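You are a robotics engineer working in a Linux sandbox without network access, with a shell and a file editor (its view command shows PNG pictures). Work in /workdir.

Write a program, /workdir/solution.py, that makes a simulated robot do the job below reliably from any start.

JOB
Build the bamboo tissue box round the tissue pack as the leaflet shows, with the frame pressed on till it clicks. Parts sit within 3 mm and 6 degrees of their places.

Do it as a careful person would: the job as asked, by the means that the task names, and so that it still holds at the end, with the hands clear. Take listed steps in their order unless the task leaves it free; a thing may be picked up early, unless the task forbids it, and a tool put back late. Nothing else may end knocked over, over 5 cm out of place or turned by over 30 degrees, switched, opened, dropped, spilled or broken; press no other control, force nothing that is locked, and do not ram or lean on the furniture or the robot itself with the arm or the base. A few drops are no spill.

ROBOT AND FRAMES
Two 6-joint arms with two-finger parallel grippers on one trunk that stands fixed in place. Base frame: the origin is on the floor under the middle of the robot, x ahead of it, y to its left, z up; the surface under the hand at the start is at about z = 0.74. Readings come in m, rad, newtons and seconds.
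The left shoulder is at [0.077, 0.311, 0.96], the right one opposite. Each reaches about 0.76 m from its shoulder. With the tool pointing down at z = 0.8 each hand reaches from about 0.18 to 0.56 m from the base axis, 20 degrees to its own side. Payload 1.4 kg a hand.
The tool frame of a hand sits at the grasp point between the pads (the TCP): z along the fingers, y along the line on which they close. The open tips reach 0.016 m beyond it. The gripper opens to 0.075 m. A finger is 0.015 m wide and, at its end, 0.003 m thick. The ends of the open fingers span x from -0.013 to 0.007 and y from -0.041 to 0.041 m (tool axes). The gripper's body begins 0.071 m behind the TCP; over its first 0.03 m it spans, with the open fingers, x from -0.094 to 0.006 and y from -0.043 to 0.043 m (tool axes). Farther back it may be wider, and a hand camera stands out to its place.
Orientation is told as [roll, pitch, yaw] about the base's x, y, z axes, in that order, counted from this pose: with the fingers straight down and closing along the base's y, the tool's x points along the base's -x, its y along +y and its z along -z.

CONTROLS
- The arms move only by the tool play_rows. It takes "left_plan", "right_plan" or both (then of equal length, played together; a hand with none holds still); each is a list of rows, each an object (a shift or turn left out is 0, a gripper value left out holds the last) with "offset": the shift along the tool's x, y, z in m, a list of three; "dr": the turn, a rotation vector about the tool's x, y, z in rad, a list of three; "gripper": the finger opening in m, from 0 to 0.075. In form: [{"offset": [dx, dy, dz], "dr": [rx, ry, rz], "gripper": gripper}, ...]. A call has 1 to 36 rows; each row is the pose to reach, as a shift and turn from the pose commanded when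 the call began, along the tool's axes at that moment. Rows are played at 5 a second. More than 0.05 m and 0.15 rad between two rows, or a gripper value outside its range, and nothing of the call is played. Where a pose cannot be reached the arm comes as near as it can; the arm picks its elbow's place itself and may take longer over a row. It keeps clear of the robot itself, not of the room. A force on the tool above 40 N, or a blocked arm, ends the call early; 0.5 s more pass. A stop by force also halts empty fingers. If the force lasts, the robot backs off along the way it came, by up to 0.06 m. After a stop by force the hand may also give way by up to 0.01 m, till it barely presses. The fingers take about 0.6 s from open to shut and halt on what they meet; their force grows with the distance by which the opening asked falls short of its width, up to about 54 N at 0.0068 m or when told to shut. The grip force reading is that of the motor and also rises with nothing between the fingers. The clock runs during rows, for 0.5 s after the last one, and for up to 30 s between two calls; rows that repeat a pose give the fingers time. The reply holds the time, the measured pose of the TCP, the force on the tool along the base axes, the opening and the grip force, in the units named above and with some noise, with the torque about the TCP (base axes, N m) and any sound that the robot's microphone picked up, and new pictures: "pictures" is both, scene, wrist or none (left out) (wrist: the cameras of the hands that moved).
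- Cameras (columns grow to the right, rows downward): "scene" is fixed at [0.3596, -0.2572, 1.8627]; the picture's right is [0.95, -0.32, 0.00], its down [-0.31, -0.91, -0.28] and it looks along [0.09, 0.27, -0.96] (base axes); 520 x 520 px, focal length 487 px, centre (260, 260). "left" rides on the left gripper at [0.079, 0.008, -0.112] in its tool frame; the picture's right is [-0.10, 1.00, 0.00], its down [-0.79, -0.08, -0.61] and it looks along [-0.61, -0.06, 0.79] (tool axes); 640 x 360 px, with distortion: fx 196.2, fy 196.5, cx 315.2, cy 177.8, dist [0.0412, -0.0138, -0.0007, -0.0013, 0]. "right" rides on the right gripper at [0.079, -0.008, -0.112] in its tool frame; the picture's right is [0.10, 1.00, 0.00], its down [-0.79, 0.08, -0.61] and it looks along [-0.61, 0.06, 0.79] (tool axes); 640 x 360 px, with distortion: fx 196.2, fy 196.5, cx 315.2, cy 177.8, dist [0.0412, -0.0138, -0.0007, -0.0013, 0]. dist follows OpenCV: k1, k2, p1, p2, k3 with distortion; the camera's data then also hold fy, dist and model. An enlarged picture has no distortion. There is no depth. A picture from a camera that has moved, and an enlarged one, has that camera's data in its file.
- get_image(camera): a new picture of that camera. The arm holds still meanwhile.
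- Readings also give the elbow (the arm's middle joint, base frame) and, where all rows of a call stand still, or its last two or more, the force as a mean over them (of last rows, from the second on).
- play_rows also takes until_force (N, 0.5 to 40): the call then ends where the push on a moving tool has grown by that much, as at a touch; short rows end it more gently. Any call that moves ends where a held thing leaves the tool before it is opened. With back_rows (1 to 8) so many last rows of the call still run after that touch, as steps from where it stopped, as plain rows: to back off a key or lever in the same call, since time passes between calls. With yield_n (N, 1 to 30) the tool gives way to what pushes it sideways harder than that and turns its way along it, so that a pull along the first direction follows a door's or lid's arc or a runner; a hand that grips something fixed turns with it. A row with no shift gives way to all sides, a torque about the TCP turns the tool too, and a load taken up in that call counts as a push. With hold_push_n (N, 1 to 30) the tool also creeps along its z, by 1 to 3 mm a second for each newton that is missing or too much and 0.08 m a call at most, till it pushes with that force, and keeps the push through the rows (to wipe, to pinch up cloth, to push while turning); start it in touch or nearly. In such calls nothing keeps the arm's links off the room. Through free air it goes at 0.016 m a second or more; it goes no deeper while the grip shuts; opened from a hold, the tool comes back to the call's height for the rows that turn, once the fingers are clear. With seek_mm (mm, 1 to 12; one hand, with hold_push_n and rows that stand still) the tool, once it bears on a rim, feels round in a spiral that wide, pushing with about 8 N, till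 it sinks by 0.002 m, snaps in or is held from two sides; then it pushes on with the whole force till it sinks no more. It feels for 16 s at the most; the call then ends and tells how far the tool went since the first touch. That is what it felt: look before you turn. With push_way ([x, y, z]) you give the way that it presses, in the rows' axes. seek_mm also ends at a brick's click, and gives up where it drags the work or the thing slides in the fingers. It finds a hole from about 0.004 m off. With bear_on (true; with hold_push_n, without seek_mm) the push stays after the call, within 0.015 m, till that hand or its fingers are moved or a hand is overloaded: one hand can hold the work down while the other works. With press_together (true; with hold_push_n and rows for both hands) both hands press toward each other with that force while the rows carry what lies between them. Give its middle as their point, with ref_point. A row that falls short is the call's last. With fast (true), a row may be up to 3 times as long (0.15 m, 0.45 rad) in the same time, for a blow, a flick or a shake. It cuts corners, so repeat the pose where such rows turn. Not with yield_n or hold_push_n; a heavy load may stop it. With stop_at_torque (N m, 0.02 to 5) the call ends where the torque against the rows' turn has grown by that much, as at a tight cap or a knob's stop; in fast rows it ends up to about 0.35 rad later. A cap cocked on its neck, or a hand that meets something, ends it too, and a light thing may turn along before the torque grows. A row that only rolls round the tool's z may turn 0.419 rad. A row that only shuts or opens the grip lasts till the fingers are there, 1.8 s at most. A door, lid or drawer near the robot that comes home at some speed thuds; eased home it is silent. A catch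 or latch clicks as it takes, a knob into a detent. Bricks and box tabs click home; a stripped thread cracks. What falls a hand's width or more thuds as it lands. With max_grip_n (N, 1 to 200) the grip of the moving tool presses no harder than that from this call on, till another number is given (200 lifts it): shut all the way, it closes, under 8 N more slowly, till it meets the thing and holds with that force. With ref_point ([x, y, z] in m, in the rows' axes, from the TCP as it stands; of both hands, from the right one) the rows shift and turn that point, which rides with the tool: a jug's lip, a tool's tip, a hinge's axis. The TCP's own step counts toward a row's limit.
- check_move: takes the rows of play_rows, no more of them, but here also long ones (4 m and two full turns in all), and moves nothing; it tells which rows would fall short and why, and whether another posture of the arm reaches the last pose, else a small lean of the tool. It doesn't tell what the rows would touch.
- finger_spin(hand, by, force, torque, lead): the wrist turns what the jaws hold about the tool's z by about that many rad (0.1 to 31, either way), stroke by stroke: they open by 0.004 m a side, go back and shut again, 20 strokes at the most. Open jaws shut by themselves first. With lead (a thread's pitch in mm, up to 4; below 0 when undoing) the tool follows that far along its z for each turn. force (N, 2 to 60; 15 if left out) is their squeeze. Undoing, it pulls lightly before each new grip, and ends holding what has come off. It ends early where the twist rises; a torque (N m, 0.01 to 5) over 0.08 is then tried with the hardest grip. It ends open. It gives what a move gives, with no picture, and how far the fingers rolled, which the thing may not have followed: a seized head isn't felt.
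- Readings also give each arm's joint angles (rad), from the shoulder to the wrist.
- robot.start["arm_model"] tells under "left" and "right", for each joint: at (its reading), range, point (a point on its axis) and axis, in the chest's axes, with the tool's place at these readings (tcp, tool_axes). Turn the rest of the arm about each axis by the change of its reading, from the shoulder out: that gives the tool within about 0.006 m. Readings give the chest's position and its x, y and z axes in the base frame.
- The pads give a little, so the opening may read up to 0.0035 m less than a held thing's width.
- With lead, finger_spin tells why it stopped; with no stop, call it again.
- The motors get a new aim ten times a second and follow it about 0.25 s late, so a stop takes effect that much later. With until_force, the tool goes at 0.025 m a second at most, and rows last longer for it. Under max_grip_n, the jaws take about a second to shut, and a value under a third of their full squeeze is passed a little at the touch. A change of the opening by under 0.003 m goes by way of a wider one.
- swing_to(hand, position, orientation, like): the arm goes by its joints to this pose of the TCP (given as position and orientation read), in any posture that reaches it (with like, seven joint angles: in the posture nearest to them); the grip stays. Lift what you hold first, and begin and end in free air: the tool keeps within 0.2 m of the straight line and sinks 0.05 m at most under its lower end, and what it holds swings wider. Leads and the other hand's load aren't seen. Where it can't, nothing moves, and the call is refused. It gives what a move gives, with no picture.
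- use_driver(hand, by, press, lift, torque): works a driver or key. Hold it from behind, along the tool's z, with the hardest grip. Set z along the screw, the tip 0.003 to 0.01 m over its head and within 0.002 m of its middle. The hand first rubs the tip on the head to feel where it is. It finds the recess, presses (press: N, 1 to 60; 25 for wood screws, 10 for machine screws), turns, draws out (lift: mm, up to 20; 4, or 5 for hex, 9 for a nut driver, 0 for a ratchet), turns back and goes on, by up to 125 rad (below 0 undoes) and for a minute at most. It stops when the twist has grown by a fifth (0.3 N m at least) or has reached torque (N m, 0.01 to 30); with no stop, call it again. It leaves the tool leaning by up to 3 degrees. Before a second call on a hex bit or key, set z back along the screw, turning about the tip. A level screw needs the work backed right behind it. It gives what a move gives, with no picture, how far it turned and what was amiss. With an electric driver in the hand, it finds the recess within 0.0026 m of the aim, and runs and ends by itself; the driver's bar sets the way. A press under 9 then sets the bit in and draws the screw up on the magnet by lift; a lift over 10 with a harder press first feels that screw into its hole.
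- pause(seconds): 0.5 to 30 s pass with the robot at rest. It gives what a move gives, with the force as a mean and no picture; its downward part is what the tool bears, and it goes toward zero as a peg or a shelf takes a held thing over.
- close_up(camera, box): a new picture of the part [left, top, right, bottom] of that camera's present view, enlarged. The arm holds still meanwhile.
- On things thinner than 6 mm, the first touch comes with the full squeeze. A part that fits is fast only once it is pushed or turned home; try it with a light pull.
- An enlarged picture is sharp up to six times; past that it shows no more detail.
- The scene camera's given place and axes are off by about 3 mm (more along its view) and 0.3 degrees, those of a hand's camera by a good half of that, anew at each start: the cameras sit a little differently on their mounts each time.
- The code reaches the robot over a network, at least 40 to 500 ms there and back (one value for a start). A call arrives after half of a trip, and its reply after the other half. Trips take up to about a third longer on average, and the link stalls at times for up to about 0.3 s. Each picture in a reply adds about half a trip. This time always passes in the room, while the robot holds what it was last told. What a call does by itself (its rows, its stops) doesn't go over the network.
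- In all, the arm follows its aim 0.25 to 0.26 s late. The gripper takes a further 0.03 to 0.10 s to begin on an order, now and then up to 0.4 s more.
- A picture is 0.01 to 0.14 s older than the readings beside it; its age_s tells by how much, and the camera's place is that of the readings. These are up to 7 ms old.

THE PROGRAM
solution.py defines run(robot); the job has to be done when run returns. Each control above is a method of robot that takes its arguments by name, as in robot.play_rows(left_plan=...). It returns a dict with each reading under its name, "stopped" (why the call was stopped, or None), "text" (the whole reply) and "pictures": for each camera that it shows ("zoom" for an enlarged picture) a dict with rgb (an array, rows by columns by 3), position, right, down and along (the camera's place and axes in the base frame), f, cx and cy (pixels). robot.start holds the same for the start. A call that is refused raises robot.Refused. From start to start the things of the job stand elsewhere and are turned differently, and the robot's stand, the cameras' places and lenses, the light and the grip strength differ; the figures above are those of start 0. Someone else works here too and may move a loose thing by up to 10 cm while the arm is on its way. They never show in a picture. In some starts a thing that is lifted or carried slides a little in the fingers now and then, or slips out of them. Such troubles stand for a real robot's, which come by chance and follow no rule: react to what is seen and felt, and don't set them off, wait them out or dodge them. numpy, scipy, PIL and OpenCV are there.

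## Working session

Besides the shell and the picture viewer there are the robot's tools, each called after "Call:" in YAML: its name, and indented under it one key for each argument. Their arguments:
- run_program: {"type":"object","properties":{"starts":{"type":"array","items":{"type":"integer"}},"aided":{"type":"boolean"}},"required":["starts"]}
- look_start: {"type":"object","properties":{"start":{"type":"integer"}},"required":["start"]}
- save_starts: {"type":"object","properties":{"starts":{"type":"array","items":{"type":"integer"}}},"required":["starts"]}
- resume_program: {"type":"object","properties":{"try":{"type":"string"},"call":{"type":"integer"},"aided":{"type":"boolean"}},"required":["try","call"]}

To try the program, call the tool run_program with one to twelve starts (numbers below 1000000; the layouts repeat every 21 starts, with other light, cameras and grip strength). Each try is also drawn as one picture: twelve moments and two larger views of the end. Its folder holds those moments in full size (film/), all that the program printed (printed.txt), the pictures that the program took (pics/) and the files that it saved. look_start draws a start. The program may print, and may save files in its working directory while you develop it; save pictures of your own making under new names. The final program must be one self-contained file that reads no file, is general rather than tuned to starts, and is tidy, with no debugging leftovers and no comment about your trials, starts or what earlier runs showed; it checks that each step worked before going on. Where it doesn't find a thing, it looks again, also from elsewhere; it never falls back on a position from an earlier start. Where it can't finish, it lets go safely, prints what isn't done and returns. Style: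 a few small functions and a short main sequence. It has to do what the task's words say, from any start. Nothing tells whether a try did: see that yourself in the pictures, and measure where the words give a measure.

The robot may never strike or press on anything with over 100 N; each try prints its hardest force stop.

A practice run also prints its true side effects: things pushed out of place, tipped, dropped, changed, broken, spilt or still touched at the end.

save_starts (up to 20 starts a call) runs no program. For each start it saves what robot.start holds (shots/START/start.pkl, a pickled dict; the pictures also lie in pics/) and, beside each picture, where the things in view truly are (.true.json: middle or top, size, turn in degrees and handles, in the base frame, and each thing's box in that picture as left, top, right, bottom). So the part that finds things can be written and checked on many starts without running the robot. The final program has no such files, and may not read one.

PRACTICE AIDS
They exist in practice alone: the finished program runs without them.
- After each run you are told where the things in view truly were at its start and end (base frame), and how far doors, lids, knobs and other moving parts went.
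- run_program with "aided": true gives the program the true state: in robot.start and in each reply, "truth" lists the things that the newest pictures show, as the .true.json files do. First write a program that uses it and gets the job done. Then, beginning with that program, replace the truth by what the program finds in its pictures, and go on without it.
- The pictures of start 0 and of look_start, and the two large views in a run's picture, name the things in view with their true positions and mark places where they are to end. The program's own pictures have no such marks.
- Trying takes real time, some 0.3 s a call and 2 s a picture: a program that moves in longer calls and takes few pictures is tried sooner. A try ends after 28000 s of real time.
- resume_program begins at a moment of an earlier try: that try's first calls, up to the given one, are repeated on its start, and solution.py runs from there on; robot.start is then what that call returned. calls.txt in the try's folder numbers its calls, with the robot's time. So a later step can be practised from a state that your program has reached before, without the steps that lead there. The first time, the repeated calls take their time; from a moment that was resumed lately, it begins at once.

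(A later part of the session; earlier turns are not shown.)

View /tmp/f1.jpg

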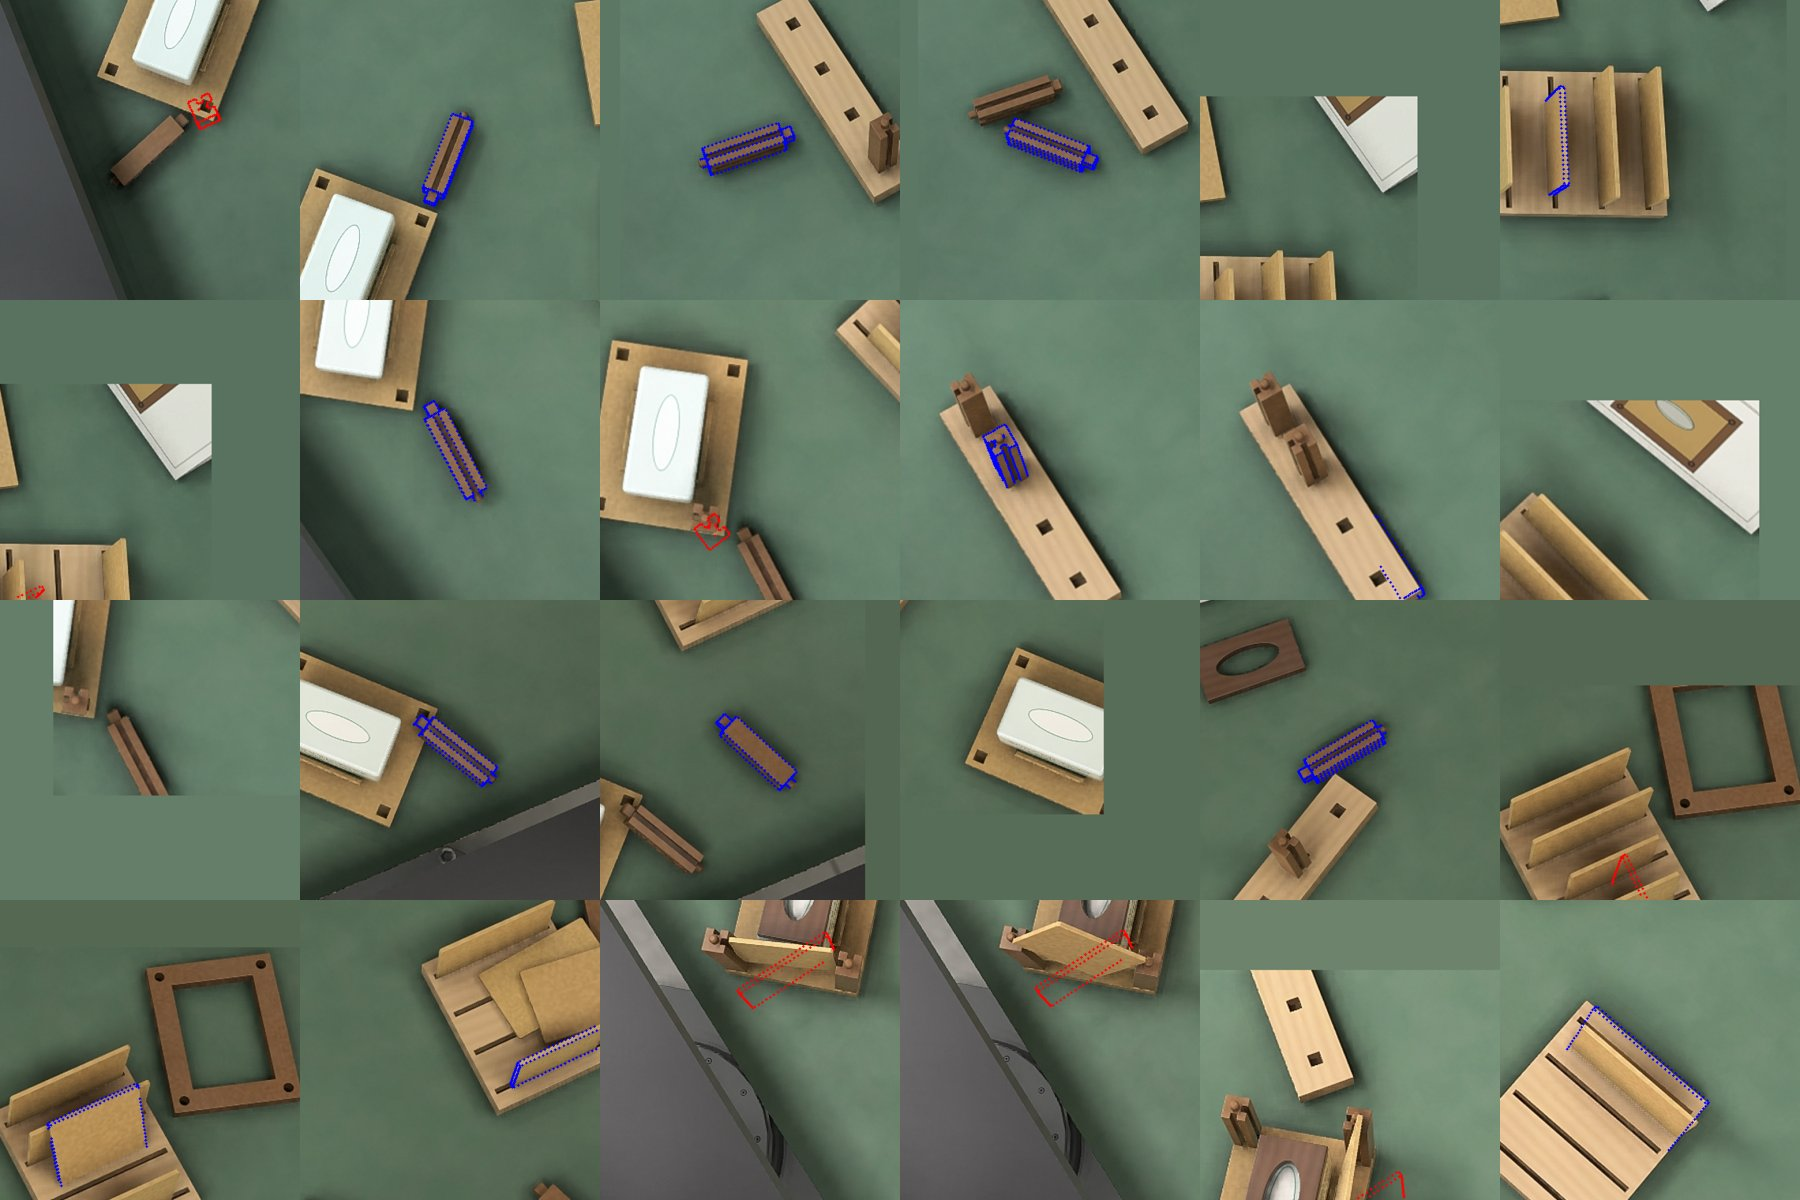

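```bash
cd /workdir; wc -l src/*.py dev/fallen.py; cat src/a_kin.py src/b_shapes.py
```

```text
  129 src/a_kin.py
  205 src/b_shapes.py
  236 src/c_vision.py
  230 src/d_bench.py
  331 src/e_arm.py
  219 src/f_plan.py
  242 src/g_steps.py
  212 src/h_build.py
   20 src/z_run.py
   69 dev/fallen.py
 1893 total
import functools
import itertools
import math
from collections import namedtuple

import cv2
import numpy as np
from numpy.linalg import inv, norm
from scipy.spatial import ConvexHull
from scipy.spatial.transform import Rotation

# ---------------------------------------------------------------- poses

X, Y, Z = np.eye(3)
DOWN = np.diag([-1.0, 1.0, -1.0])


def rot(vector):
    return cv2.Rodrigues(np.asarray(vector, float))[0]


def rotvec(matrix):
    return Rotation.from_matrix(matrix[:3, :3]).as_rotvec()


def pose(position=(0, 0, 0), matrix=np.eye(3)):
    out = np.eye(4)
    out[:3, :3], out[:3, 3] = matrix, position
    return out


def flat(x, y, z, yaw=0.0):
    return pose((x, y, z), rot(Z * yaw))


def turned(t, quarters):
    return t @ flat(0, 0, 0, quarters * math.pi / 2)


def apply(t, points):
    return np.asarray(points, float) @ t[:3, :3].T + t[:3, 3]


def shifted(t, vector):
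    return pose(t[:3, 3] + vector, t[:3, :3])


def gap_between(t, other):
    """The shift and the turn, along the base's axes, that take the other pose to this one."""
    return np.r_[t[:3, 3] - other[:3, 3], rotvec(t[:3, :3] @ other[:3, :3].T)]


def nudged(t, twist):
    return pose(t[:3, 3] + twist[:3], rot(twist[3:]) @ t[:3, :3])


def between(start, end, pace, turn=0.12):
    """Evenly spaced poses after the start, up to the end."""
    twist = gap_between(end, start)
    count = max(1, math.ceil(norm(twist[:3]) / pace), math.ceil(norm(twist[3:]) / turn))
    return [nudged(start, twist * (k + 1) / count) for k in range(count)]


def yaw_of(t):
    return math.atan2(t[1, 0], t[0, 0])


def wrap(angle, period=2 * math.pi):
    return (angle + period / 2) % period - period / 2


# ---------------------------------------------------------------- arm kinematics

SIDE = {"left": 1.0, "right": -1.0}
SHOULDER = {hand: np.array([0.06, 0.3 * side, 0.96]) for hand, side in SIDE.items()}
UPPER, FORE, FORE_BEND = 0.264, math.hypot(0.245, 0.06), math.atan2(0.06, 0.245)
WRIST, HAND, HAND_OFFSET = 0.074, 0.1663, 0.044
Q_LOW = np.array([-2.583, -1.536, 0.035, -1.536, 0.035, -2.059])
Q_HIGH = np.array([3.019, 2.059, 3.054, 1.536, 3.107, 2.059])


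def chain(hand, q):
    """Tool pose, and a point and the axis of each of the six joints."""
    s = SIDE[hand]
    point, frame, points, axes = SHOULDER[hand], np.eye(3), [], []
    steps = ((-s * Z, 0, (0.02, 0, 0)), (Y, 0, (0, 0, UPPER)), (Y, 1, (0.245, 0, 0.06)),
             (Y, 1, (0, 0, -WRIST)), (s * X, 1, (0, 0, 0)), (s * Z, 0, (-HAND_OFFSET, 0, -HAND)))
    for angle, (axis, square, link) in zip(q, steps):
        points.append(point)
        axes.append(frame @ axis)
        frame = frame @ rot(axis * (angle - square * math.pi / 2))
        point = point + frame @ link
    return pose(point, frame @ DOWN), np.array(points), np.array(axes)


def forward(hand, q):
    return chain(hand, q)[0]


def inverse(hand, tool, short=0.0):
    """Joint angles for a tool pose, stretching the arm to no less than so short of full; and how much it has to spare."""
    s = SIDE[hand]
    wrist = tool[:3, 3] - HAND_OFFSET * tool[:3, 0] - HAND * tool[:3, 2] - SHOULDER[hand]
    heading = math.atan2(wrist[1], wrist[0])
    c, n = math.cos(heading), math.sin(heading)
    local = np.array([[c, n, 0], [-n, c, 0], [0, 0, 1]]) @ tool[:3, :3]
    pitch = math.atan2(-local[0, 2], -local[2, 2])
    lean = math.asin(min(1.0, max(-1.0, local[1, 2])))
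    roll = yaw_of(rot(-X * lean) @ rot(-Y * pitch) @ local @ DOWN)
    out = math.hypot(wrist[0], wrist[1]) - 0.02 + WRIST * math.sin(pitch)
    up = wrist[2] + WRIST * math.cos(pitch)
    span = math.hypot(out, up)
    cosine = (min(span, UPPER + FORE - short) ** 2 - UPPER ** 2 - FORE ** 2) / (2 * UPPER * FORE)
    bend = math.acos(min(1.0, max(-1.0, cosine)))
    q2 = math.atan2(out, up) - math.atan2(FORE * math.sin(bend), UPPER + FORE * math.cos(bend))
    q3 = bend + FORE_BEND
    q = np.array([-s * heading, q2, q3, wrap(pitch - q2 - q3 + math.pi), s * lean + math.pi / 2, s * roll])
    return q, UPPER + FORE - short - span


def twists(tool, points, axes):
    """How the tool shifts and turns for a turn about each of these axes."""
    return np.c_[np.cross(axes, tool[:3, 3] - points), axes]


def joint_shares(hand, q):
    """How the joints turn, damped near full stretch, to shift the tool along each axis."""
    rates = twists(*chain(hand, q))
    return np.linalg.solve(rates @ rates.T + 1e-4 * np.eye(6), rates[:, :3])


# ---------------------------------------------------------------- shapes of the kit (drawn in mm)

TABLE = 0.74
GREEN, WOOD, WHITE, GREY, BEYOND = range(5)


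def rectangle(length, width, x=0.0, y=0.0):
    return np.array([(1, -1), (1, 1), (-1, 1), (-1, -1)]) * (length / 2, width / 2) + (x, y)


def oval(length, width, x=0.0, y=0.0, sides=24):
    angles = np.arange(sides) * 2 * math.pi / sides
    return np.c_[np.cos(angles) * length / 2 + x, np.sin(angles) * width / 2 + y]


class Shape:
    """Points along the edges of a part, for finding it, and convex solids, for what it hides or hits."""

    def __init__(self, colour=WOOD):
        self.colour, self.solids, self.corners = colour, [], []
        self.edges = np.zeros((0, 14))

    def edge(self, start, end, face, other, smooth=False):
        start, end = np.array(start) / 1000, np.array(end) / 1000
        length = norm(end - start)
        count = max(1, round(length / (0.002 if length < 0.03 else 0.004)))
        points = start + np.outer((np.arange(count) + 0.5) / count, end - start)
        rest = np.r_[(end - start) / length, face, other, length / count, smooth]
        self.edges = np.vstack([self.edges, np.c_[points, np.tile(rest, (count, 1))]])
        return self

    def prism(self, outline, low, high, hole=False, top=True, foot=True, upright=True):
        after = np.roll(outline, -1, axis=0)
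        along = after - outline
        normals = np.c_[along[:, 1], -along[:, 0], np.zeros(len(along))] / norm(along, axis=1)[:, None]
        normals = -normals if hole else normals
        for a, b, normal, before in zip(outline, after, normals, np.roll(normals, 1, axis=0)):
            if top:
                self.edge((*a, high), (*b, high), normal, Z)
            if foot:
                self.edge((*a, low), (*b, low), normal, normal if hole else -Z)
            if upright and not hole:
                self.edge((*a, low), (*a, high), normal, before, smooth=normal @ before > 0.8)
        return self

    def hull(self, points):
        points = np.array(points) / 1000
        self.solids.append(np.unique(ConvexHull(points).equations.round(6), axis=0))
        self.corners.append(points)
        return self

    def solid(self, outline, low, high):
        return self.hull([(*p, z) for p in outline for z in (low, high)])

    def block(self, outline, low, high, **edges):
        return self.prism(outline, low, high, **edges).solid(outline, low, high)

    def ring(self, outer, inner, low, high):
        """Solids round an opening, both outlines having the same number of corners."""
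        for k in range(len(outer)):
            self.solid([outer[k - 1], outer[k], inner[k], inner[k - 1]], low, high)
        return self


CORNERS = np.array([(-64, -49), (64, -49), (64, 49), (-64, 49)])
STAND_PLACES, RACK_PLACES = (-82.5, -27.5, 27.5, 82.5), (-63, -21, 21, 63)


def make_board():
    shape = Shape().block(rectangle(150, 120), 0, 16)
    for x, y in CORNERS:
        shape.prism(rectangle(10.7, 10.7, x, y), 6, 16, hole=True, foot=False)
    for y in (-33, 33):
        shape.block(rectangle(70, 6, 0, y), 16, 22, foot=False)
    return shape


def make_post():
    """Origin under the shoulder; the grooves face +x and +y."""
    outline = np.array([(-10, -10), (10, -10), (10, -2.7), (5, -2.7), (5, 2.7), (10, 2.7), (10, 10), (2.7, 10),
                        (2.7, 5), (-2.7, 5), (-2.7, 10), (-10, 10)])
    shape = Shape().prism(outline, 0, 75, foot=False, upright=False).block(rectangle(20, 20), 0, 75, top=False)
    for side in (-2.7, 2.7):
        shape.edge((10, side, 0), (10, side, 75), X, X).edge((side, 10, 0), (side, 10, 75), Y, Y)
    shape.block(rectangle(10, 10), -10, 0, top=False)
    return shape.prism(oval(8, 8, sides=12), 75, 81, foot=False, top=False).solid(oval(8, 8, sides=6), 75, 83)


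def make_stand():
    shape = Shape().block(rectangle(220, 50), 0, 18)
    for x in STAND_PLACES:
        shape.prism(rectangle(10.6, 10.6, x), 8, 18, hole=True, foot=False)
    return shape


def make_rack():
    shape = Shape().block(rectangle(132, 160), 0, 20)
    for y in RACK_PLACES:
        shape.prism(rectangle(122, 5.6, 0, y), 6, 20, hole=True, foot=False)
    return shape


def make_slotted(length, width, low, high, slot):
    shape = Shape().prism(rectangle(length, width), low, high).prism(oval(*slot), 0, high, hole=True)
    outer = np.array([(1, 0), (1, 1), (0, 1), (-1, 1), (-1, 0), (-1, -1), (0, -1), (1, -1)]) * (length / 2, width / 2)
    return shape.ring(outer, oval(*slot, sides=8) * 1.05, low, high)


def make_pack():
    """It is rounded and green along its foot, so only its white silhouette and the oval on top are looked for."""
    def rounded(length, width):
        return np.array([corner - np.sign(corner) * cut for k, corner in enumerate(rectangle(length, width))
                         for cut in ((2, 0), (0, 2))[::(-1) ** k]])
    shape, waist, top = Shape(WHITE), rounded(104, 58), rounded(100, 54)
    along = np.roll(waist, -1, axis=0) - waist
    normals = np.c_[along[:, 1], -along[:, 0], np.zeros(8)] / norm(along, axis=1)[:, None]
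    for k in range(8):
        (a, b), (c, d), normal = waist[[k - 1, k]], top[[k - 1, k]], normals[k - 1]
        shape.edge((*c, 50), (*d, 50), Z, normal + Z, True).edge((*a, 48), (*b, 48), normal, normal + Z, True)
        shape.edge((*b, 2), (*b, 48), normal, normals[k], True)
        if abs(normal[0]) > 0.9:
            shape.edge((*a, 2), (*b, 2), normal, -Z, True)
    shape.prism(oval(62.4, 20.9), 50, 50, hole=True, foot=False)
    return shape.hull([(*p, z) for outline, z in ((top, 0), (waist, 2), (waist, 48), (top, 50)) for p in outline])


def make_frame():
    outer, inner = rectangle(150, 120), rectangle(108, 78)
    shape = Shape().prism(outer, 0, 12).prism(inner, 0, 12, hole=True).ring(outer, inner, 0, 12)
    for x, y in CORNERS:
        shape.prism(oval(9.7, 9.7, x, y, 12), 0, 12, hole=True, foot=False)
    return shape


SHAPES = {
    "board": make_board(), "post": make_post(), "stand": make_stand(), "rack": make_rack(), "frame": make_frame(),
    "short": Shape().block(rectangle(87, 4), 0, 74), "long": Shape().block(rectangle(117, 4), 0, 74),
    "pack": make_pack(),
    "plate": make_slotted(100, 56, 0, 10, (64, 28)), "lid": make_slotted(122, 92, 6, 14, (64, 28)),
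}


TIP = 0.0156
FINGER = ((14.2, -5, 2.8), (-4, -20.6, 6), (-12, -31, 9), (-36, -62, 21), (-47, -96, 25), (-75, -96, 25))


def make_finger(side):
    """From the finger's sections: how far along the tool, where its back edge lies, and how thick it is."""
    shape = Shape(GREY)
    for pair in zip(FINGER, FINGER[1:]):
        shape.hull([(x, side * y, z) for z, back, thick in pair for x in (6.5, back) for y in (0, thick)])
    (tip, back, thick), (root, wide, thicker) = FINGER[:2]
    rim = np.array([(wide, 0, root), (back, 0, tip), (6.5, 0, tip), (6.5, thick, tip), (6.5, thicker, root)]) * (1, side, 1)
    for start, end in zip(rim, rim[1:]):
        shape.edge(start, end, X, -Z)
    return shape


FINGERS = {side: make_finger(side) for side in (-1, 1)}
PALM = Shape(GREY).solid(rectangle(104, 88, -44), -88, -56).solid(oval(60, 60, -44, sides=8), -200, -88)


class Body:
    """A part at a pose; its base is the part that it stands in or on. One that has fallen may lie askew."""

    def __init__(self, kind, at, base=None, shape=None):
        self.kind, self.pose, self.base, self.shape = kind, at, base, shape or SHAPES[kind]
        self.fallen = False

    def solids(self):
        return [apply(self.pose, corners) for corners in self.shape.corners]

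    def points(self):
        return np.vstack(self.solids())


def gripper(tool, gap):
    fingers = [Body("finger", tool @ pose(Y * side * gap / 2), shape=FINGERS[side]) for side in (-1, 1)]
    return fingers + [Body("palm", tool, shape=PALM)]


def lattice(low, high, spacing):
    """Points on the faces of a box."""
    axes = [np.linspace(a, b, math.ceil((b - a) / spacing) + 1) for a, b in zip(low, high)]
    points = np.array(list(itertools.product(*axes)))
    return points[((points == low) | (points == high)).any(axis=1)] / 1000


def make_blade():
    heights, backs, thicknesses = np.array(FINGER[::-1]).T
    levels = (TIP * 1000, 8, 2, -4, -10, -16, -23, -30, -36, -42, -47, -58)
    return np.vstack([lattice((np.interp(z, heights, backs), 0, z), (6.5, np.interp(z, heights, thicknesses), z), 8) for z in levels])


BLADE = make_blade()
HOUSING = np.vstack([lattice((-95, -43, -110), (7, 43, -68), 15), lattice((-74, -30, -190), (-14, 30, -125), 15),
                     lattice((-5, -10, -128), (74, 10, -116), 15), lattice((74, -20, -132), (98, 20, -108), 15)])
LINK = 0.04 * np.array([(0, 0, -1)] + [(0.8 * math.cos(a), 0.8 * math.sin(a), -0.6) for a in np.arange(8) * math.pi / 4])


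def blades(gap):
    """Points on the two fingers, in the tool's frame."""
    return np.vstack([(BLADE + Y * gap / 2) * (1, side, 1) for side in (-1, 1)])
```

```bash
cd /workdir; cat src/c_vision.py
```

```text
# ---------------------------------------------------------------- pictures


def ramp(value, low, high):
    return np.clip((value - low) / (high - low), 0, 1)


def sample(image, pixels):
    grid = np.ascontiguousarray(pixels.reshape(-1, pixels.shape[-2], 2), np.float32)
    out = cv2.remap(image, grid, None, cv2.INTER_LINEAR, borderMode=cv2.BORDER_REPLICATE)
    return out.reshape(pixels.shape[:-1] + image.shape[2:])


def shades(colours, pixels):
    """Samples of a picture's colours; what lies beyond the bare table may have any of them."""
    out = sample(colours, pixels)
    return np.concatenate([out, np.maximum(out[..., GREEN, None], 0.6)], axis=-1)


def table_colour(rgb):
    pixels = rgb[::4, ::4].reshape(-1, 3).astype(float)
    green = (pixels[:, 1] > 1.1 * pixels[:, 0]) & (pixels[:, 1] > 1.07 * pixels[:, 2]) & (pixels[:, 1] > 30)
    return np.median(pixels[green], axis=0) if green.mean() > 0.03 else np.array([95.0, 116.0, 96.0])


class View:
    """A picture with its camera, and how much each pixel looks like table, wood, white or gripper."""

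    def __init__(self, picture, camera=None):
        self.rgb, self.f, self.centre = picture["rgb"], picture["f"], np.array([picture["cx"], picture["cy"]]) - 0.5
        self.camera = camera_pose(picture) if camera is None else camera
        self.size = np.array(self.rgb.shape[1::-1])
        self.smooth = cv2.GaussianBlur(self.rgb.astype(np.float32), (0, 0), 0.7)
        self.tint = np.log((self.smooth + 3) / (table_colour(self.rgb) + 3)).astype(np.float32)
        red, green, blue = self.tint.transpose(2, 0, 1)
        wood = ramp(red - blue, 0.14, 0.3)
        table = ramp(green - (red + blue) / 2, -0.13, -0.07) * (1 - wood)
        white = (1 - wood) * ramp(blue, 0.1, 0.35) * (1 - table * ramp(blue, 0.6, 0.4))
        self.colours = np.dstack([table * (1 - white), wood, white, (1 - wood) * (1 - table) * (1 - white)]).astype(np.float32)

    def project(self, points):
        local = (points - self.camera[:3, 3]) @ self.camera[:3, :3]
        return self.centre + self.f * local[..., :2] / np.maximum(local[..., 2:], 1e-3)

    def rays(self, pixels):
        return np.c_[(pixels - self.centre) / self.f, np.ones(len(pixels))] @ self.camera[:3, :3].T

    def slopes(self, points):
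        """Pixels moved per metre moved, for each point."""
        local = (points - self.camera[:3, 3]) @ self.camera[:3, :3]
        axes = self.camera[:3, :3].T
        return self.f * (axes[:2] - local[:, :2, None] / local[:, 2:, None] * axes[2]) / local[:, 2:, None]

    def inside(self, pixels, border=3):
        return ((pixels > border) & (pixels < self.size - 1 - border)).all(axis=-1)


def camera_pose(picture):
    axes = np.c_[picture["right"], picture["down"], picture["along"]]
    return pose(picture["position"], Rotation.from_matrix(axes).as_matrix())


def cast(origin, rays, bodies):
    """How far along each ray the first body lies, and that body's colour."""
    ground = origin + rays * (TABLE - origin[2]) / np.minimum(rays[:, 2:], -1e-6)
    nearest, colour = np.full(len(rays), np.inf), np.where((np.abs(ground[:, :2] - (0.47, 0)) < (0.28, 0.55)).all(axis=1), GREEN, BEYOND)
    for body in bodies:
        start, ways = apply(inv(body.pose), origin), rays @ body.pose[:3, :3]
        for planes in body.shape.solids:
            speed = ways @ planes[:, :3].T + 1e-12
            reach = -(planes[:, :3] @ start + planes[:, 3] + 0.0001) / speed
            enter = np.where(speed < 0, reach, -np.inf).max(axis=1)
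            hit = (enter < np.where(speed > 0, reach, np.inf).min(axis=1)) & (enter > 0) & (enter < nearest)
            nearest[hit], colour[hit] = enter[hit], body.shape.colour
    return nearest, colour


class Outline:
    """The points on the bodies' edges that a camera should see, with the colour due on either side."""

    def __init__(self, view, bodies):
        eye = view.camera[:3, 3]
        rows = []
        for index, body in enumerate(bodies):
            edges = body.shape.edges
            towards = apply(inv(body.pose), eye) - edges[:, :3]
            towards /= norm(towards, axis=1)[:, None]
            one, other = (towards * edges[:, 6:9]).sum(axis=1), (towards * edges[:, 9:12]).sum(axis=1)
            edges = edges[np.where(edges[:, 13] > 0, one * other < 0, np.maximum(one, other) > 0.02)]
            rows.append(np.c_[apply(body.pose, edges[:, :3]), edges[:, 3:6] @ body.pose[:3, :3].T, edges[:, 12],
                              np.full(len(edges), index)])
        rows = np.vstack(rows)
        rows = rows[((rows[:, :3] - eye) @ view.camera[:3, 2] > 0.03) & view.inside(view.project(rows[:, :3]))]
        sight = rows[:, :3] - eye
        rows = rows[cast(eye, sight, bodies)[0] > 1 - 0.002 / norm(sight, axis=1)]
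        pixels = view.project(rows[:, :3])
        along = np.einsum("nij,nj->ni", view.slopes(rows[:, :3]), rows[:, 3:6]) * rows[:, 6:7]
        spacing = norm(along, axis=1) + 1e-9
        along /= spacing[:, None]
        normals = along[:, ::-1] * (-1, 1)
        sides = np.stack([cast(eye, view.rays(pixels + s * normals), bodies)[1] for s in (-2.5, 2.5)], axis=1)
        own = np.array([body.shape.colour for body in bodies])[rows[:, 7].astype(int)]
        bare = np.isin(sides, (GREEN, BEYOND)).sum(axis=1)
        keep = np.where(own == GREY, bare == 1, (sides != GREY).all(axis=1) & (bare < 2))
        self.points, self.owner, self.sides = rows[keep, :3], rows[keep, 7].astype(int), sides[keep]
        self.along, self.normals = along[keep], normals[keep]
        faint = (self.sides[:, 0] == self.sides[:, 1]) | (self.sides == BEYOND).any(axis=1)
        self.weights = np.minimum(spacing[keep] / 6, 1) * np.where(faint, 0.6, 1)


def edge_candidates(view, outline, pixels, reach):
    """Offsets of the picture's edges across each outline point, and how well each of them fits it."""
    steps = np.arange(-reach - 3, reach + 4)
    lines = pixels[:, None] + steps[:, None] * outline.normals[:, None]
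    profile = sum(sample(view.smooth, lines + shift * outline.along[:, None]) for shift in (-1.5, 0, 1.5)) / 3
    change = norm(profile[:, 2:] - profile[:, :-2], axis=2)
    before, peak, after = change[:, 1:-3], change[:, 2:-2], change[:, 3:-1]
    offsets = steps[3:-3] + np.clip((after - before) / (2 * (2 * peak - before - after) + 1e-6), -0.5, 0.5)
    strength = ramp(peak / (profile[:, 3:-3].sum(axis=2) / 3 + 20), 0.035, 0.14) * (peak >= before) * (peak > after)
    colours, rows = shades(view.colours, lines), np.arange(len(pixels))
    low, high = colours[rows, :, outline.sides[:, 0]], colours[rows, :, outline.sides[:, 1]]
    match = np.maximum(low[:, :-6], low[:, 1:-5]) * np.maximum(high[:, 6:], high[:, 5:-1])
    return offsets, strength * (0.08 + 0.92 * match) * view.inside(pixels)[:, None]


class Freedom:
    """A way in which some bodies may lie off their assumed place: a spread of shifts and turns about a frame."""

    def __init__(self, bodies, frame, spread):
        spread = np.asarray(spread, float)
        self.bodies, self.frame = bodies, frame
        self.spread = spread if spread.ndim == 2 else np.diag(spread)[:, spread > 0]

    def motion(self, amount):
        twist = self.spread @ amount
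        return self.frame @ pose(twist[:3], rot(twist[3:])) @ inv(self.frame)

    def rates(self, points):
        axes = self.frame[:3, :3]
        turns = np.cross((axes @ self.spread[3:]).T, (points - self.frame[:3, 3])[:, None])
        return axes @ self.spread[:3] + turns.transpose(0, 2, 1)


class Fit:
    """Moves bodies within their freedoms till their edges lie on those of the picture."""

    def __init__(self, view, bodies, freedoms):
        self.view, self.bodies, self.freedoms = view, bodies, freedoms
        self.cuts = np.cumsum([0] + [f.spread.shape[1] for f in freedoms])
        self.amount, self.score = np.zeros(self.cuts[-1]), 0.0
        self.information = np.eye(len(self.amount))
        self.look_from(self.amount)
        if len(self.outline.points) > 8:
            trials = [self.refine(start, scales) for start, scales in self.starts()]
            best = max(trials, key=lambda trial: trial[1])[0]
            self.look_from(best)
            if len(self.outline.points) > 8:
                self.amount, self.score = self.refine(best, (1.5, 1, 0.8, 0.7, 0.7))

    def motions(self, amount=None):
        amount = self.amount if amount is None else amount
        return [f.motion(amount[a:b]) for f, a, b in zip(self.freedoms, self.cuts, self.cuts[1:])]

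    def moved(self, amount):
        """The whole motion of each body; freedoms that are listed later act first."""
        out = [np.eye(4) for _ in self.bodies]
        for freedom, motion in zip(self.freedoms, self.motions(amount)):
            out = [t @ motion if body in freedom.bodies else t for t, body in zip(out, self.bodies)]
        return np.array(out)

    def pose_of(self, body):
        return self.moved(self.amount)[self.bodies.index(body)] @ body.pose

    def look_from(self, amount):
        moved = self.moved(amount)
        line = self.outline = Outline(self.view, [Body(b.kind, t @ b.pose, shape=b.shape) for t, b in zip(moved, self.bodies)])
        back = inv(moved)[line.owner]
        self.rest = np.einsum("nij,nj->ni", back[:, :3, :3], line.points) + back[:, :3, 3]
        rates = [f.rates(self.rest) * np.array([b in f.bodies for b in self.bodies])[line.owner, None, None]
                 for f in self.freedoms]
        self.rates = self.view.slopes(line.points) @ np.concatenate(rates, axis=2)
        self.found = np.zeros(len(line.points))

    def pixels(self, amount):
        moved = self.moved(amount)[self.outline.owner]
        return self.view.project(np.einsum("nij,nj->ni", moved[:, :3, :3], self.rest) + moved[:, :3, 3])

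    def starts(self):
        """Guesses to refine: the assumed place and, if that is vague, the places where the colours agree best."""
        line = self.outline
        vague = np.percentile(norm(np.einsum("ni,nik->nk", line.normals, self.rates), axis=1), 75)
        out = [(self.amount, (3, 2, 1.5, 1))]
        border = np.flatnonzero(line.sides[:, 0] != line.sides[:, 1])
        if vague < 2 or len(border) < 10:
            return out
        border = border[::max(1, len(border) // 200)]
        random, pixels = np.random.default_rng(0), self.pixels(self.amount)[border]
        guesses, step = np.zeros((1, len(self.amount))), 1.3 * (np.abs(self.rates[border]).max(axis=(0, 1)) > vague / 4)
        for blur in (vague / 3, vague / 6, vague / 12):
            colours = cv2.GaussianBlur(self.view.colours, (0, 0), max(1.0, blur))
            guesses = guesses[random.integers(len(guesses), size=1500)] + step * random.normal(size=(1500, len(self.amount)))
            moved = pixels + np.einsum("nik,gk->gni", self.rates[border], guesses)
            apart = max(2.0, blur) * line.normals[border]
            change = shades(colours, moved + apart) - shades(colours, moved - apart)
            rows = np.arange(len(border))
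            agree = (change[:, rows, line.sides[border, 1]] - change[:, rows, line.sides[border, 0]]) @ line.weights[border]
            order = np.argsort(0.3 * (guesses ** 2).sum(axis=1) - agree)
            guesses, step = guesses[order[:25]], step / 3.5
        return out + [(guess, (4, 3, 2, 1.5, 1)) for guess in guesses[[0, 4, 12]]]

    def refine(self, amount, scales):
        line = self.outline
        rates = np.einsum("ni,nik->nk", line.normals, self.rates)
        for scale in scales:
            offsets, fits = edge_candidates(self.view, line, self.pixels(amount), int(2.5 * scale) + 1)
            start = amount
            for _ in range(4):
                near = fits * np.exp(-0.5 * ((offsets - (rates @ (amount - start))[:, None]) / scale) ** 2)
                total = near.sum(axis=1)
                weights = line.weights * total / (total + 0.15) / max(scale, 1) ** 2
                wanted = (near * offsets).sum(axis=1) / (total + 1e-9)
                self.information = (rates.T * weights) @ rates + np.eye(len(amount))
                amount = start + np.linalg.solve(self.information, rates.T @ (weights * wanted) - start)
        self.found = np.minimum(2 * (fits * np.exp(-0.5 * ((offsets - (rates @ (amount - start))[:, None]) / 1.2) ** 2)).max(axis=1), 1)
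        return amount, line.weights @ self.found - 0.5 * amount @ amount

    def seen(self, *bodies):
        """How much of these bodies' edges is in view."""
        return self.outline.weights[np.isin(self.outline.owner, [self.bodies.index(b) for b in bodies])].sum()

    def support(self, *bodies):
        """The share of these bodies' edges in view that was found."""
        mine = np.isin(self.outline.owner, [self.bodies.index(b) for b in bodies])
        return self.outline.weights[mine] @ self.found[mine] / (self.seen(*bodies) + 2)
```

```bash
cd /workdir; cat src/d_bench.py
```

```text
# ---------------------------------------------------------------- what lies where on the table

NEAR_CORNER, FAR_CORNER = np.array([0.1, -0.76]), np.array([0.96, 0.76])
CELL = 0.002
GRID = tuple(((FAR_CORNER - NEAR_CORNER) / CELL).round().astype(int))
SLACK = {"post": (0.3, 0.3, 0, 5, 5, 25), "short": (1.5, 0.5, 0, 20, 0, 5), "long": (1, 0.5, 0, 20, 0, 5)}
FALLEN = (5, 5, 5, 60, 60, 80)
LOOSE = ("frame", "lid", "stand", "rack", "board", "plate", "pack")


class Trouble(Exception):
    """A step did not go as planned."""


def cells(points):
    return np.clip(((points[..., :2] - NEAR_CORNER) / CELL).round().astype(int), 0, np.array(GRID) - 1)


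def paint(image, indices, value):
    cv2.fillConvexPoly(image, cv2.convexHull(indices[:, ::-1].astype(np.int32)), value)


def grown(image, width):
    size = 2 * round(width / CELL) + 1
    return cv2.dilate(image, cv2.getStructuringElement(cv2.MORPH_ELLIPSE, (size, size)))


def slack(body):
    """How far a body may lie from where it was last seen: shifts and turns along its own axes."""
    return np.array(FALLEN if body.fallen else SLACK.get(body.kind, (1.2, 1.2, 0, 0, 0, 12))) / 1000


def levelled(at, height=TABLE):
    return flat(*at[:2, 3], height, yaw_of(at))


def as_packed(kind, at):
    """A thing as it comes with the kit, with the parts that stand in it."""
    body = Body(kind, at)
    if kind == "stand":
        return [body] + [Body("post", at @ flat(x / 1000, 0, 0.018), body) for x in STAND_PLACES]
    if kind == "rack":
        kinds = ("short", "short", "long", "long")
        return [body] + [Body(k, at @ flat(0, y / 1000, 0.006), body) for k, y in zip(kinds, RACK_PLACES)]
    return [body]


def moved_to(group, at):
    motion = at @ inv(group[0].pose)
    return [Body(body.kind, motion @ body.pose) for body in group]


def shadow(view, points):
    """Where the camera sees these points against the table."""
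    eye = view.camera[:3, 3]
    return eye + (points - eye) * (TABLE - eye[2]) / (points[:, 2:] - eye[2])


def plan_view(view):
    """The picture's colours, laid out on the table's grid."""
    spots = np.dstack([*(np.indices(GRID) * CELL + NEAR_CORNER[:, None, None]), np.full(GRID, TABLE)])
    pixels = view.project(spots)
    return sample(view.colours, pixels) * view.inside(pixels, 0)[..., None].astype(np.float32)


def likely_poses(view, colours, group, count=3):
    """The poses at which the group's silhouette best matches the plan view."""
    start, half = group[0].pose, 80
    contrast = np.maximum(colours[..., WOOD], colours[..., WHITE] * (len(group) > 1)) - colours[..., GREEN]
    if group[0].shape.colour == WHITE:
        contrast = colours[..., WHITE] - colours[..., GREEN]
    found = []
    for yaw in np.arange(-12, 12) * math.pi / 24:
        at = pose(start[:3, 3], rot(Z * yaw) @ start[:3, :3])
        inner = np.zeros((2 * half + 1,) * 2, np.float32)
        for body in moved_to(group, at):
            for solid in body.solids():
                paint(inner, ((shadow(view, solid) - at[:3, 3])[:, :2] / CELL).round() + half, 1)
        rim = grown(inner, 0.008) - inner
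        score = cv2.filter2D(contrast, -1, inner / inner.sum() - rim / rim.sum(), borderType=cv2.BORDER_CONSTANT)
        for _ in range(count):
            cell = np.array(np.unravel_index(score.argmax(), GRID))
            found.append((score.max(), pose((*(cell * CELL + NEAR_CORNER), at[2, 3]), at[:3, :3])))
            cv2.circle(score, (int(cell[1]), int(cell[0])), 25, -9, -1)
    best = []
    for score, at in sorted(found, key=lambda pair: -pair[0]):
        if score > 0.6 and len(best) < count and all(norm(at[:3, 3] - other[:3, 3]) > 0.04 for other in best):
            best.append(at)
    return best


def box_round(pixels, size, least, aspect=1.0):
    """A part of a picture that holds these pixels, to be enlarged."""
    low, high = np.clip(pixels.min(axis=0), 0, size), np.clip(pixels.max(axis=0), 0, size)
    extent = np.minimum(max(least, *((high - low) * (1, aspect))) / np.array([1, aspect]), size)
    corner = np.clip((low + high - extent) / 2, 0, size - extent)
    return [int(v) for v in (*corner, *(corner + extent))]


def fit_group(view, group, others, shift, turn):
    """Fits a thing and what stands in it to a picture; gives the share of its edges found, and its parts' poses."""
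    middle = pose(group[0].pose[:3, 3])
    scale = Freedom(group, middle, np.r_[0.006 * (middle - view.camera)[:3, 3], 0, 0, 0][:, None])
    whole = Freedom(group, middle, (shift, shift, 0, 0, 0, turn))
    fit = Fit(view, group + others, [scale, whole] + [Freedom([body], body.pose, slack(body)) for body in group[1:]])
    return fit.support(*group), [inv(fit.motions()[0]) @ fit.pose_of(body) for body in group]


class Relief:
    """The heights of some bodies over the table's grid, with a narrow and with a wide margin round them."""

    def __init__(self, bodies):
        heights = np.full(GRID, TABLE, np.float32)
        for solid in sorted((solid for body in bodies for solid in body.solids()), key=lambda s: s[:, 2].max()):
            paint(heights, cells(solid), float(solid[:, 2].max()))
        self.narrow, self.wide = grown(heights, 0.002), grown(heights, 0.008) + 0.005

    def clears(self, points, wide=False):
        rows, columns = cells(points).T
        return bool((points[:, 2] > (self.wide if wide else self.narrow)[rows, columns]).all())


class Overhead:
    """The fixed camera."""

    def __init__(self, robot):
        self.robot, self.view = robot, None

    def overview(self):
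        self.view = View(self.robot.get_image(camera="scene")["pictures"]["scene"])
        return self.view

    def picture(self, points):
        pixels = self.view.project(points)
        box = box_round(np.vstack([pixels - 8, pixels + 8]), self.view.size, 88)
        return View(self.robot.close_up(camera="scene", box=box)["pictures"]["zoom"])


class Bench:
    """The things on the table, as last seen."""

    def __init__(self):
        self.bodies = []

    def all(self, *kinds):
        return [body for body in self.bodies if body.kind in kinds]

    def group(self, body):
        return [body] + [other for other in self.bodies if other.base is body]

    def without(self, *bodies):
        return [body for body in self.bodies if body not in bodies]

    def shift(self, body, at):
        motion = at @ inv(body.pose)
        for member in self.group(body):
            member.pose = motion @ member.pose

    def drop(self, body):
        """Takes a part to have fallen straight down on what lies under it."""
        rows, columns = cells(body.points()).T
        below = Relief(self.without(body)).narrow[rows.min():rows.max() + 1, columns.min():columns.max() + 1]
        body.pose, body.base, body.fallen = levelled(body.pose, np.median(below[below < body.pose[2, 3] + 0.002])), None, True

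    def search(self, camera, view, colours, group):
        """Looks for a group all over the table; gives the close-up in which it was found, or None."""
        others, known, kind, trials = self.without(*group), group[0] in self.bodies, group[0].kind, []
        quarters, halves = (0, 1) if kind in ("rack", "board") else (0,), (0, 2) if kind == "rack" and not known else (0,)
        for at in likely_poses(view, colours, moved_to(group, levelled(group[0].pose))):
            trials += [fit_group(view, moved_to(group, turned(at, k)), others, 0.006, 0.08) for k in quarters]
            if max(support for support, _ in trials) > 0.8:
                break
        for _, (at, *_) in sorted(trials, key=lambda trial: -trial[0])[:2]:
            near = camera.picture(np.vstack([body.points() for body in moved_to(group, at)]))
            fits = [fit_group(near, moved_to(group, turned(at, k)), others, 0.003, 0.04) for k in halves]
            support, poses = max(fits, key=lambda trial: trial[0])
            print("search", kind, np.round([t[0] for t in trials], 2), np.round([t[0] for t in fits], 2))  # DEBUG
            if support > 0.68:
                for body, at in zip(group, [guessed.pose for guessed in moved_to(group, poses[0])] if known else poses):
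                    body.pose = at
                return near
        return None

    def survey(self, camera, kinds):
        """Finds those of these things that are not yet known or have been moved; gives the kinds still missing."""
        view = camera.overview()
        colours, sought, missing = plan_view(view), [], []
        blank_out(view, colours, [body for body in self.bodies if (body.base or body).kind not in kinds and body.pose[2, 3] < TABLE + 0.02])
        for kind in kinds:
            known = self.all(kind)
            if not known:
                sought.append(as_packed(kind, flat(0.5, 0, TABLE)))
            else:
                group = self.group(known[0])
                support, poses = fit_group(view, group, self.without(*group), 0.003, 0.03)
                print("still", kind, round(support, 2), mm(gap_between(poses[0], group[0].pose)))  # DEBUG
                if support > 0.75 and norm(gap_between(poses[0], group[0].pose)[:3]) < 0.005:
                    blank_out(view, colours, group)
                else:
                    sought.append(group)
        for group in sought:
            near = self.search(camera, view, colours, group)
            if near is None:
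                missing.append(group[0].kind)
                continue
            blank_out(view, colours, group)
            if group[0] not in self.bodies:
                self.bodies += group
                for post in [body for body in group if body.kind == "post"]:
                    post.pose = find_grooves(near, post, self.without(post))
        return missing


def blank_out(view, colours, bodies):
    for body in bodies:
        for solid in body.solids():
            paint(colours, cells(shadow(view, solid)), (0, 0, 0, 1))


def find_grooves(view, post, others):
    """Of the four ways in which a post can stand, the one that the picture shows."""
    scores = []
    for quarter in range(4):
        guess = Body("post", turned(post.pose, quarter))
        fit = Fit(view, [guess] + others, [Freedom([guess], guess.pose, slack(guess))])
        scores.append((fit.support(guess), fit.pose_of(guess)))
    print("grooves", np.round([s[0] for s in scores], 2))  # DEBUG
    return max(scores, key=lambda pair: pair[0])[1]
```

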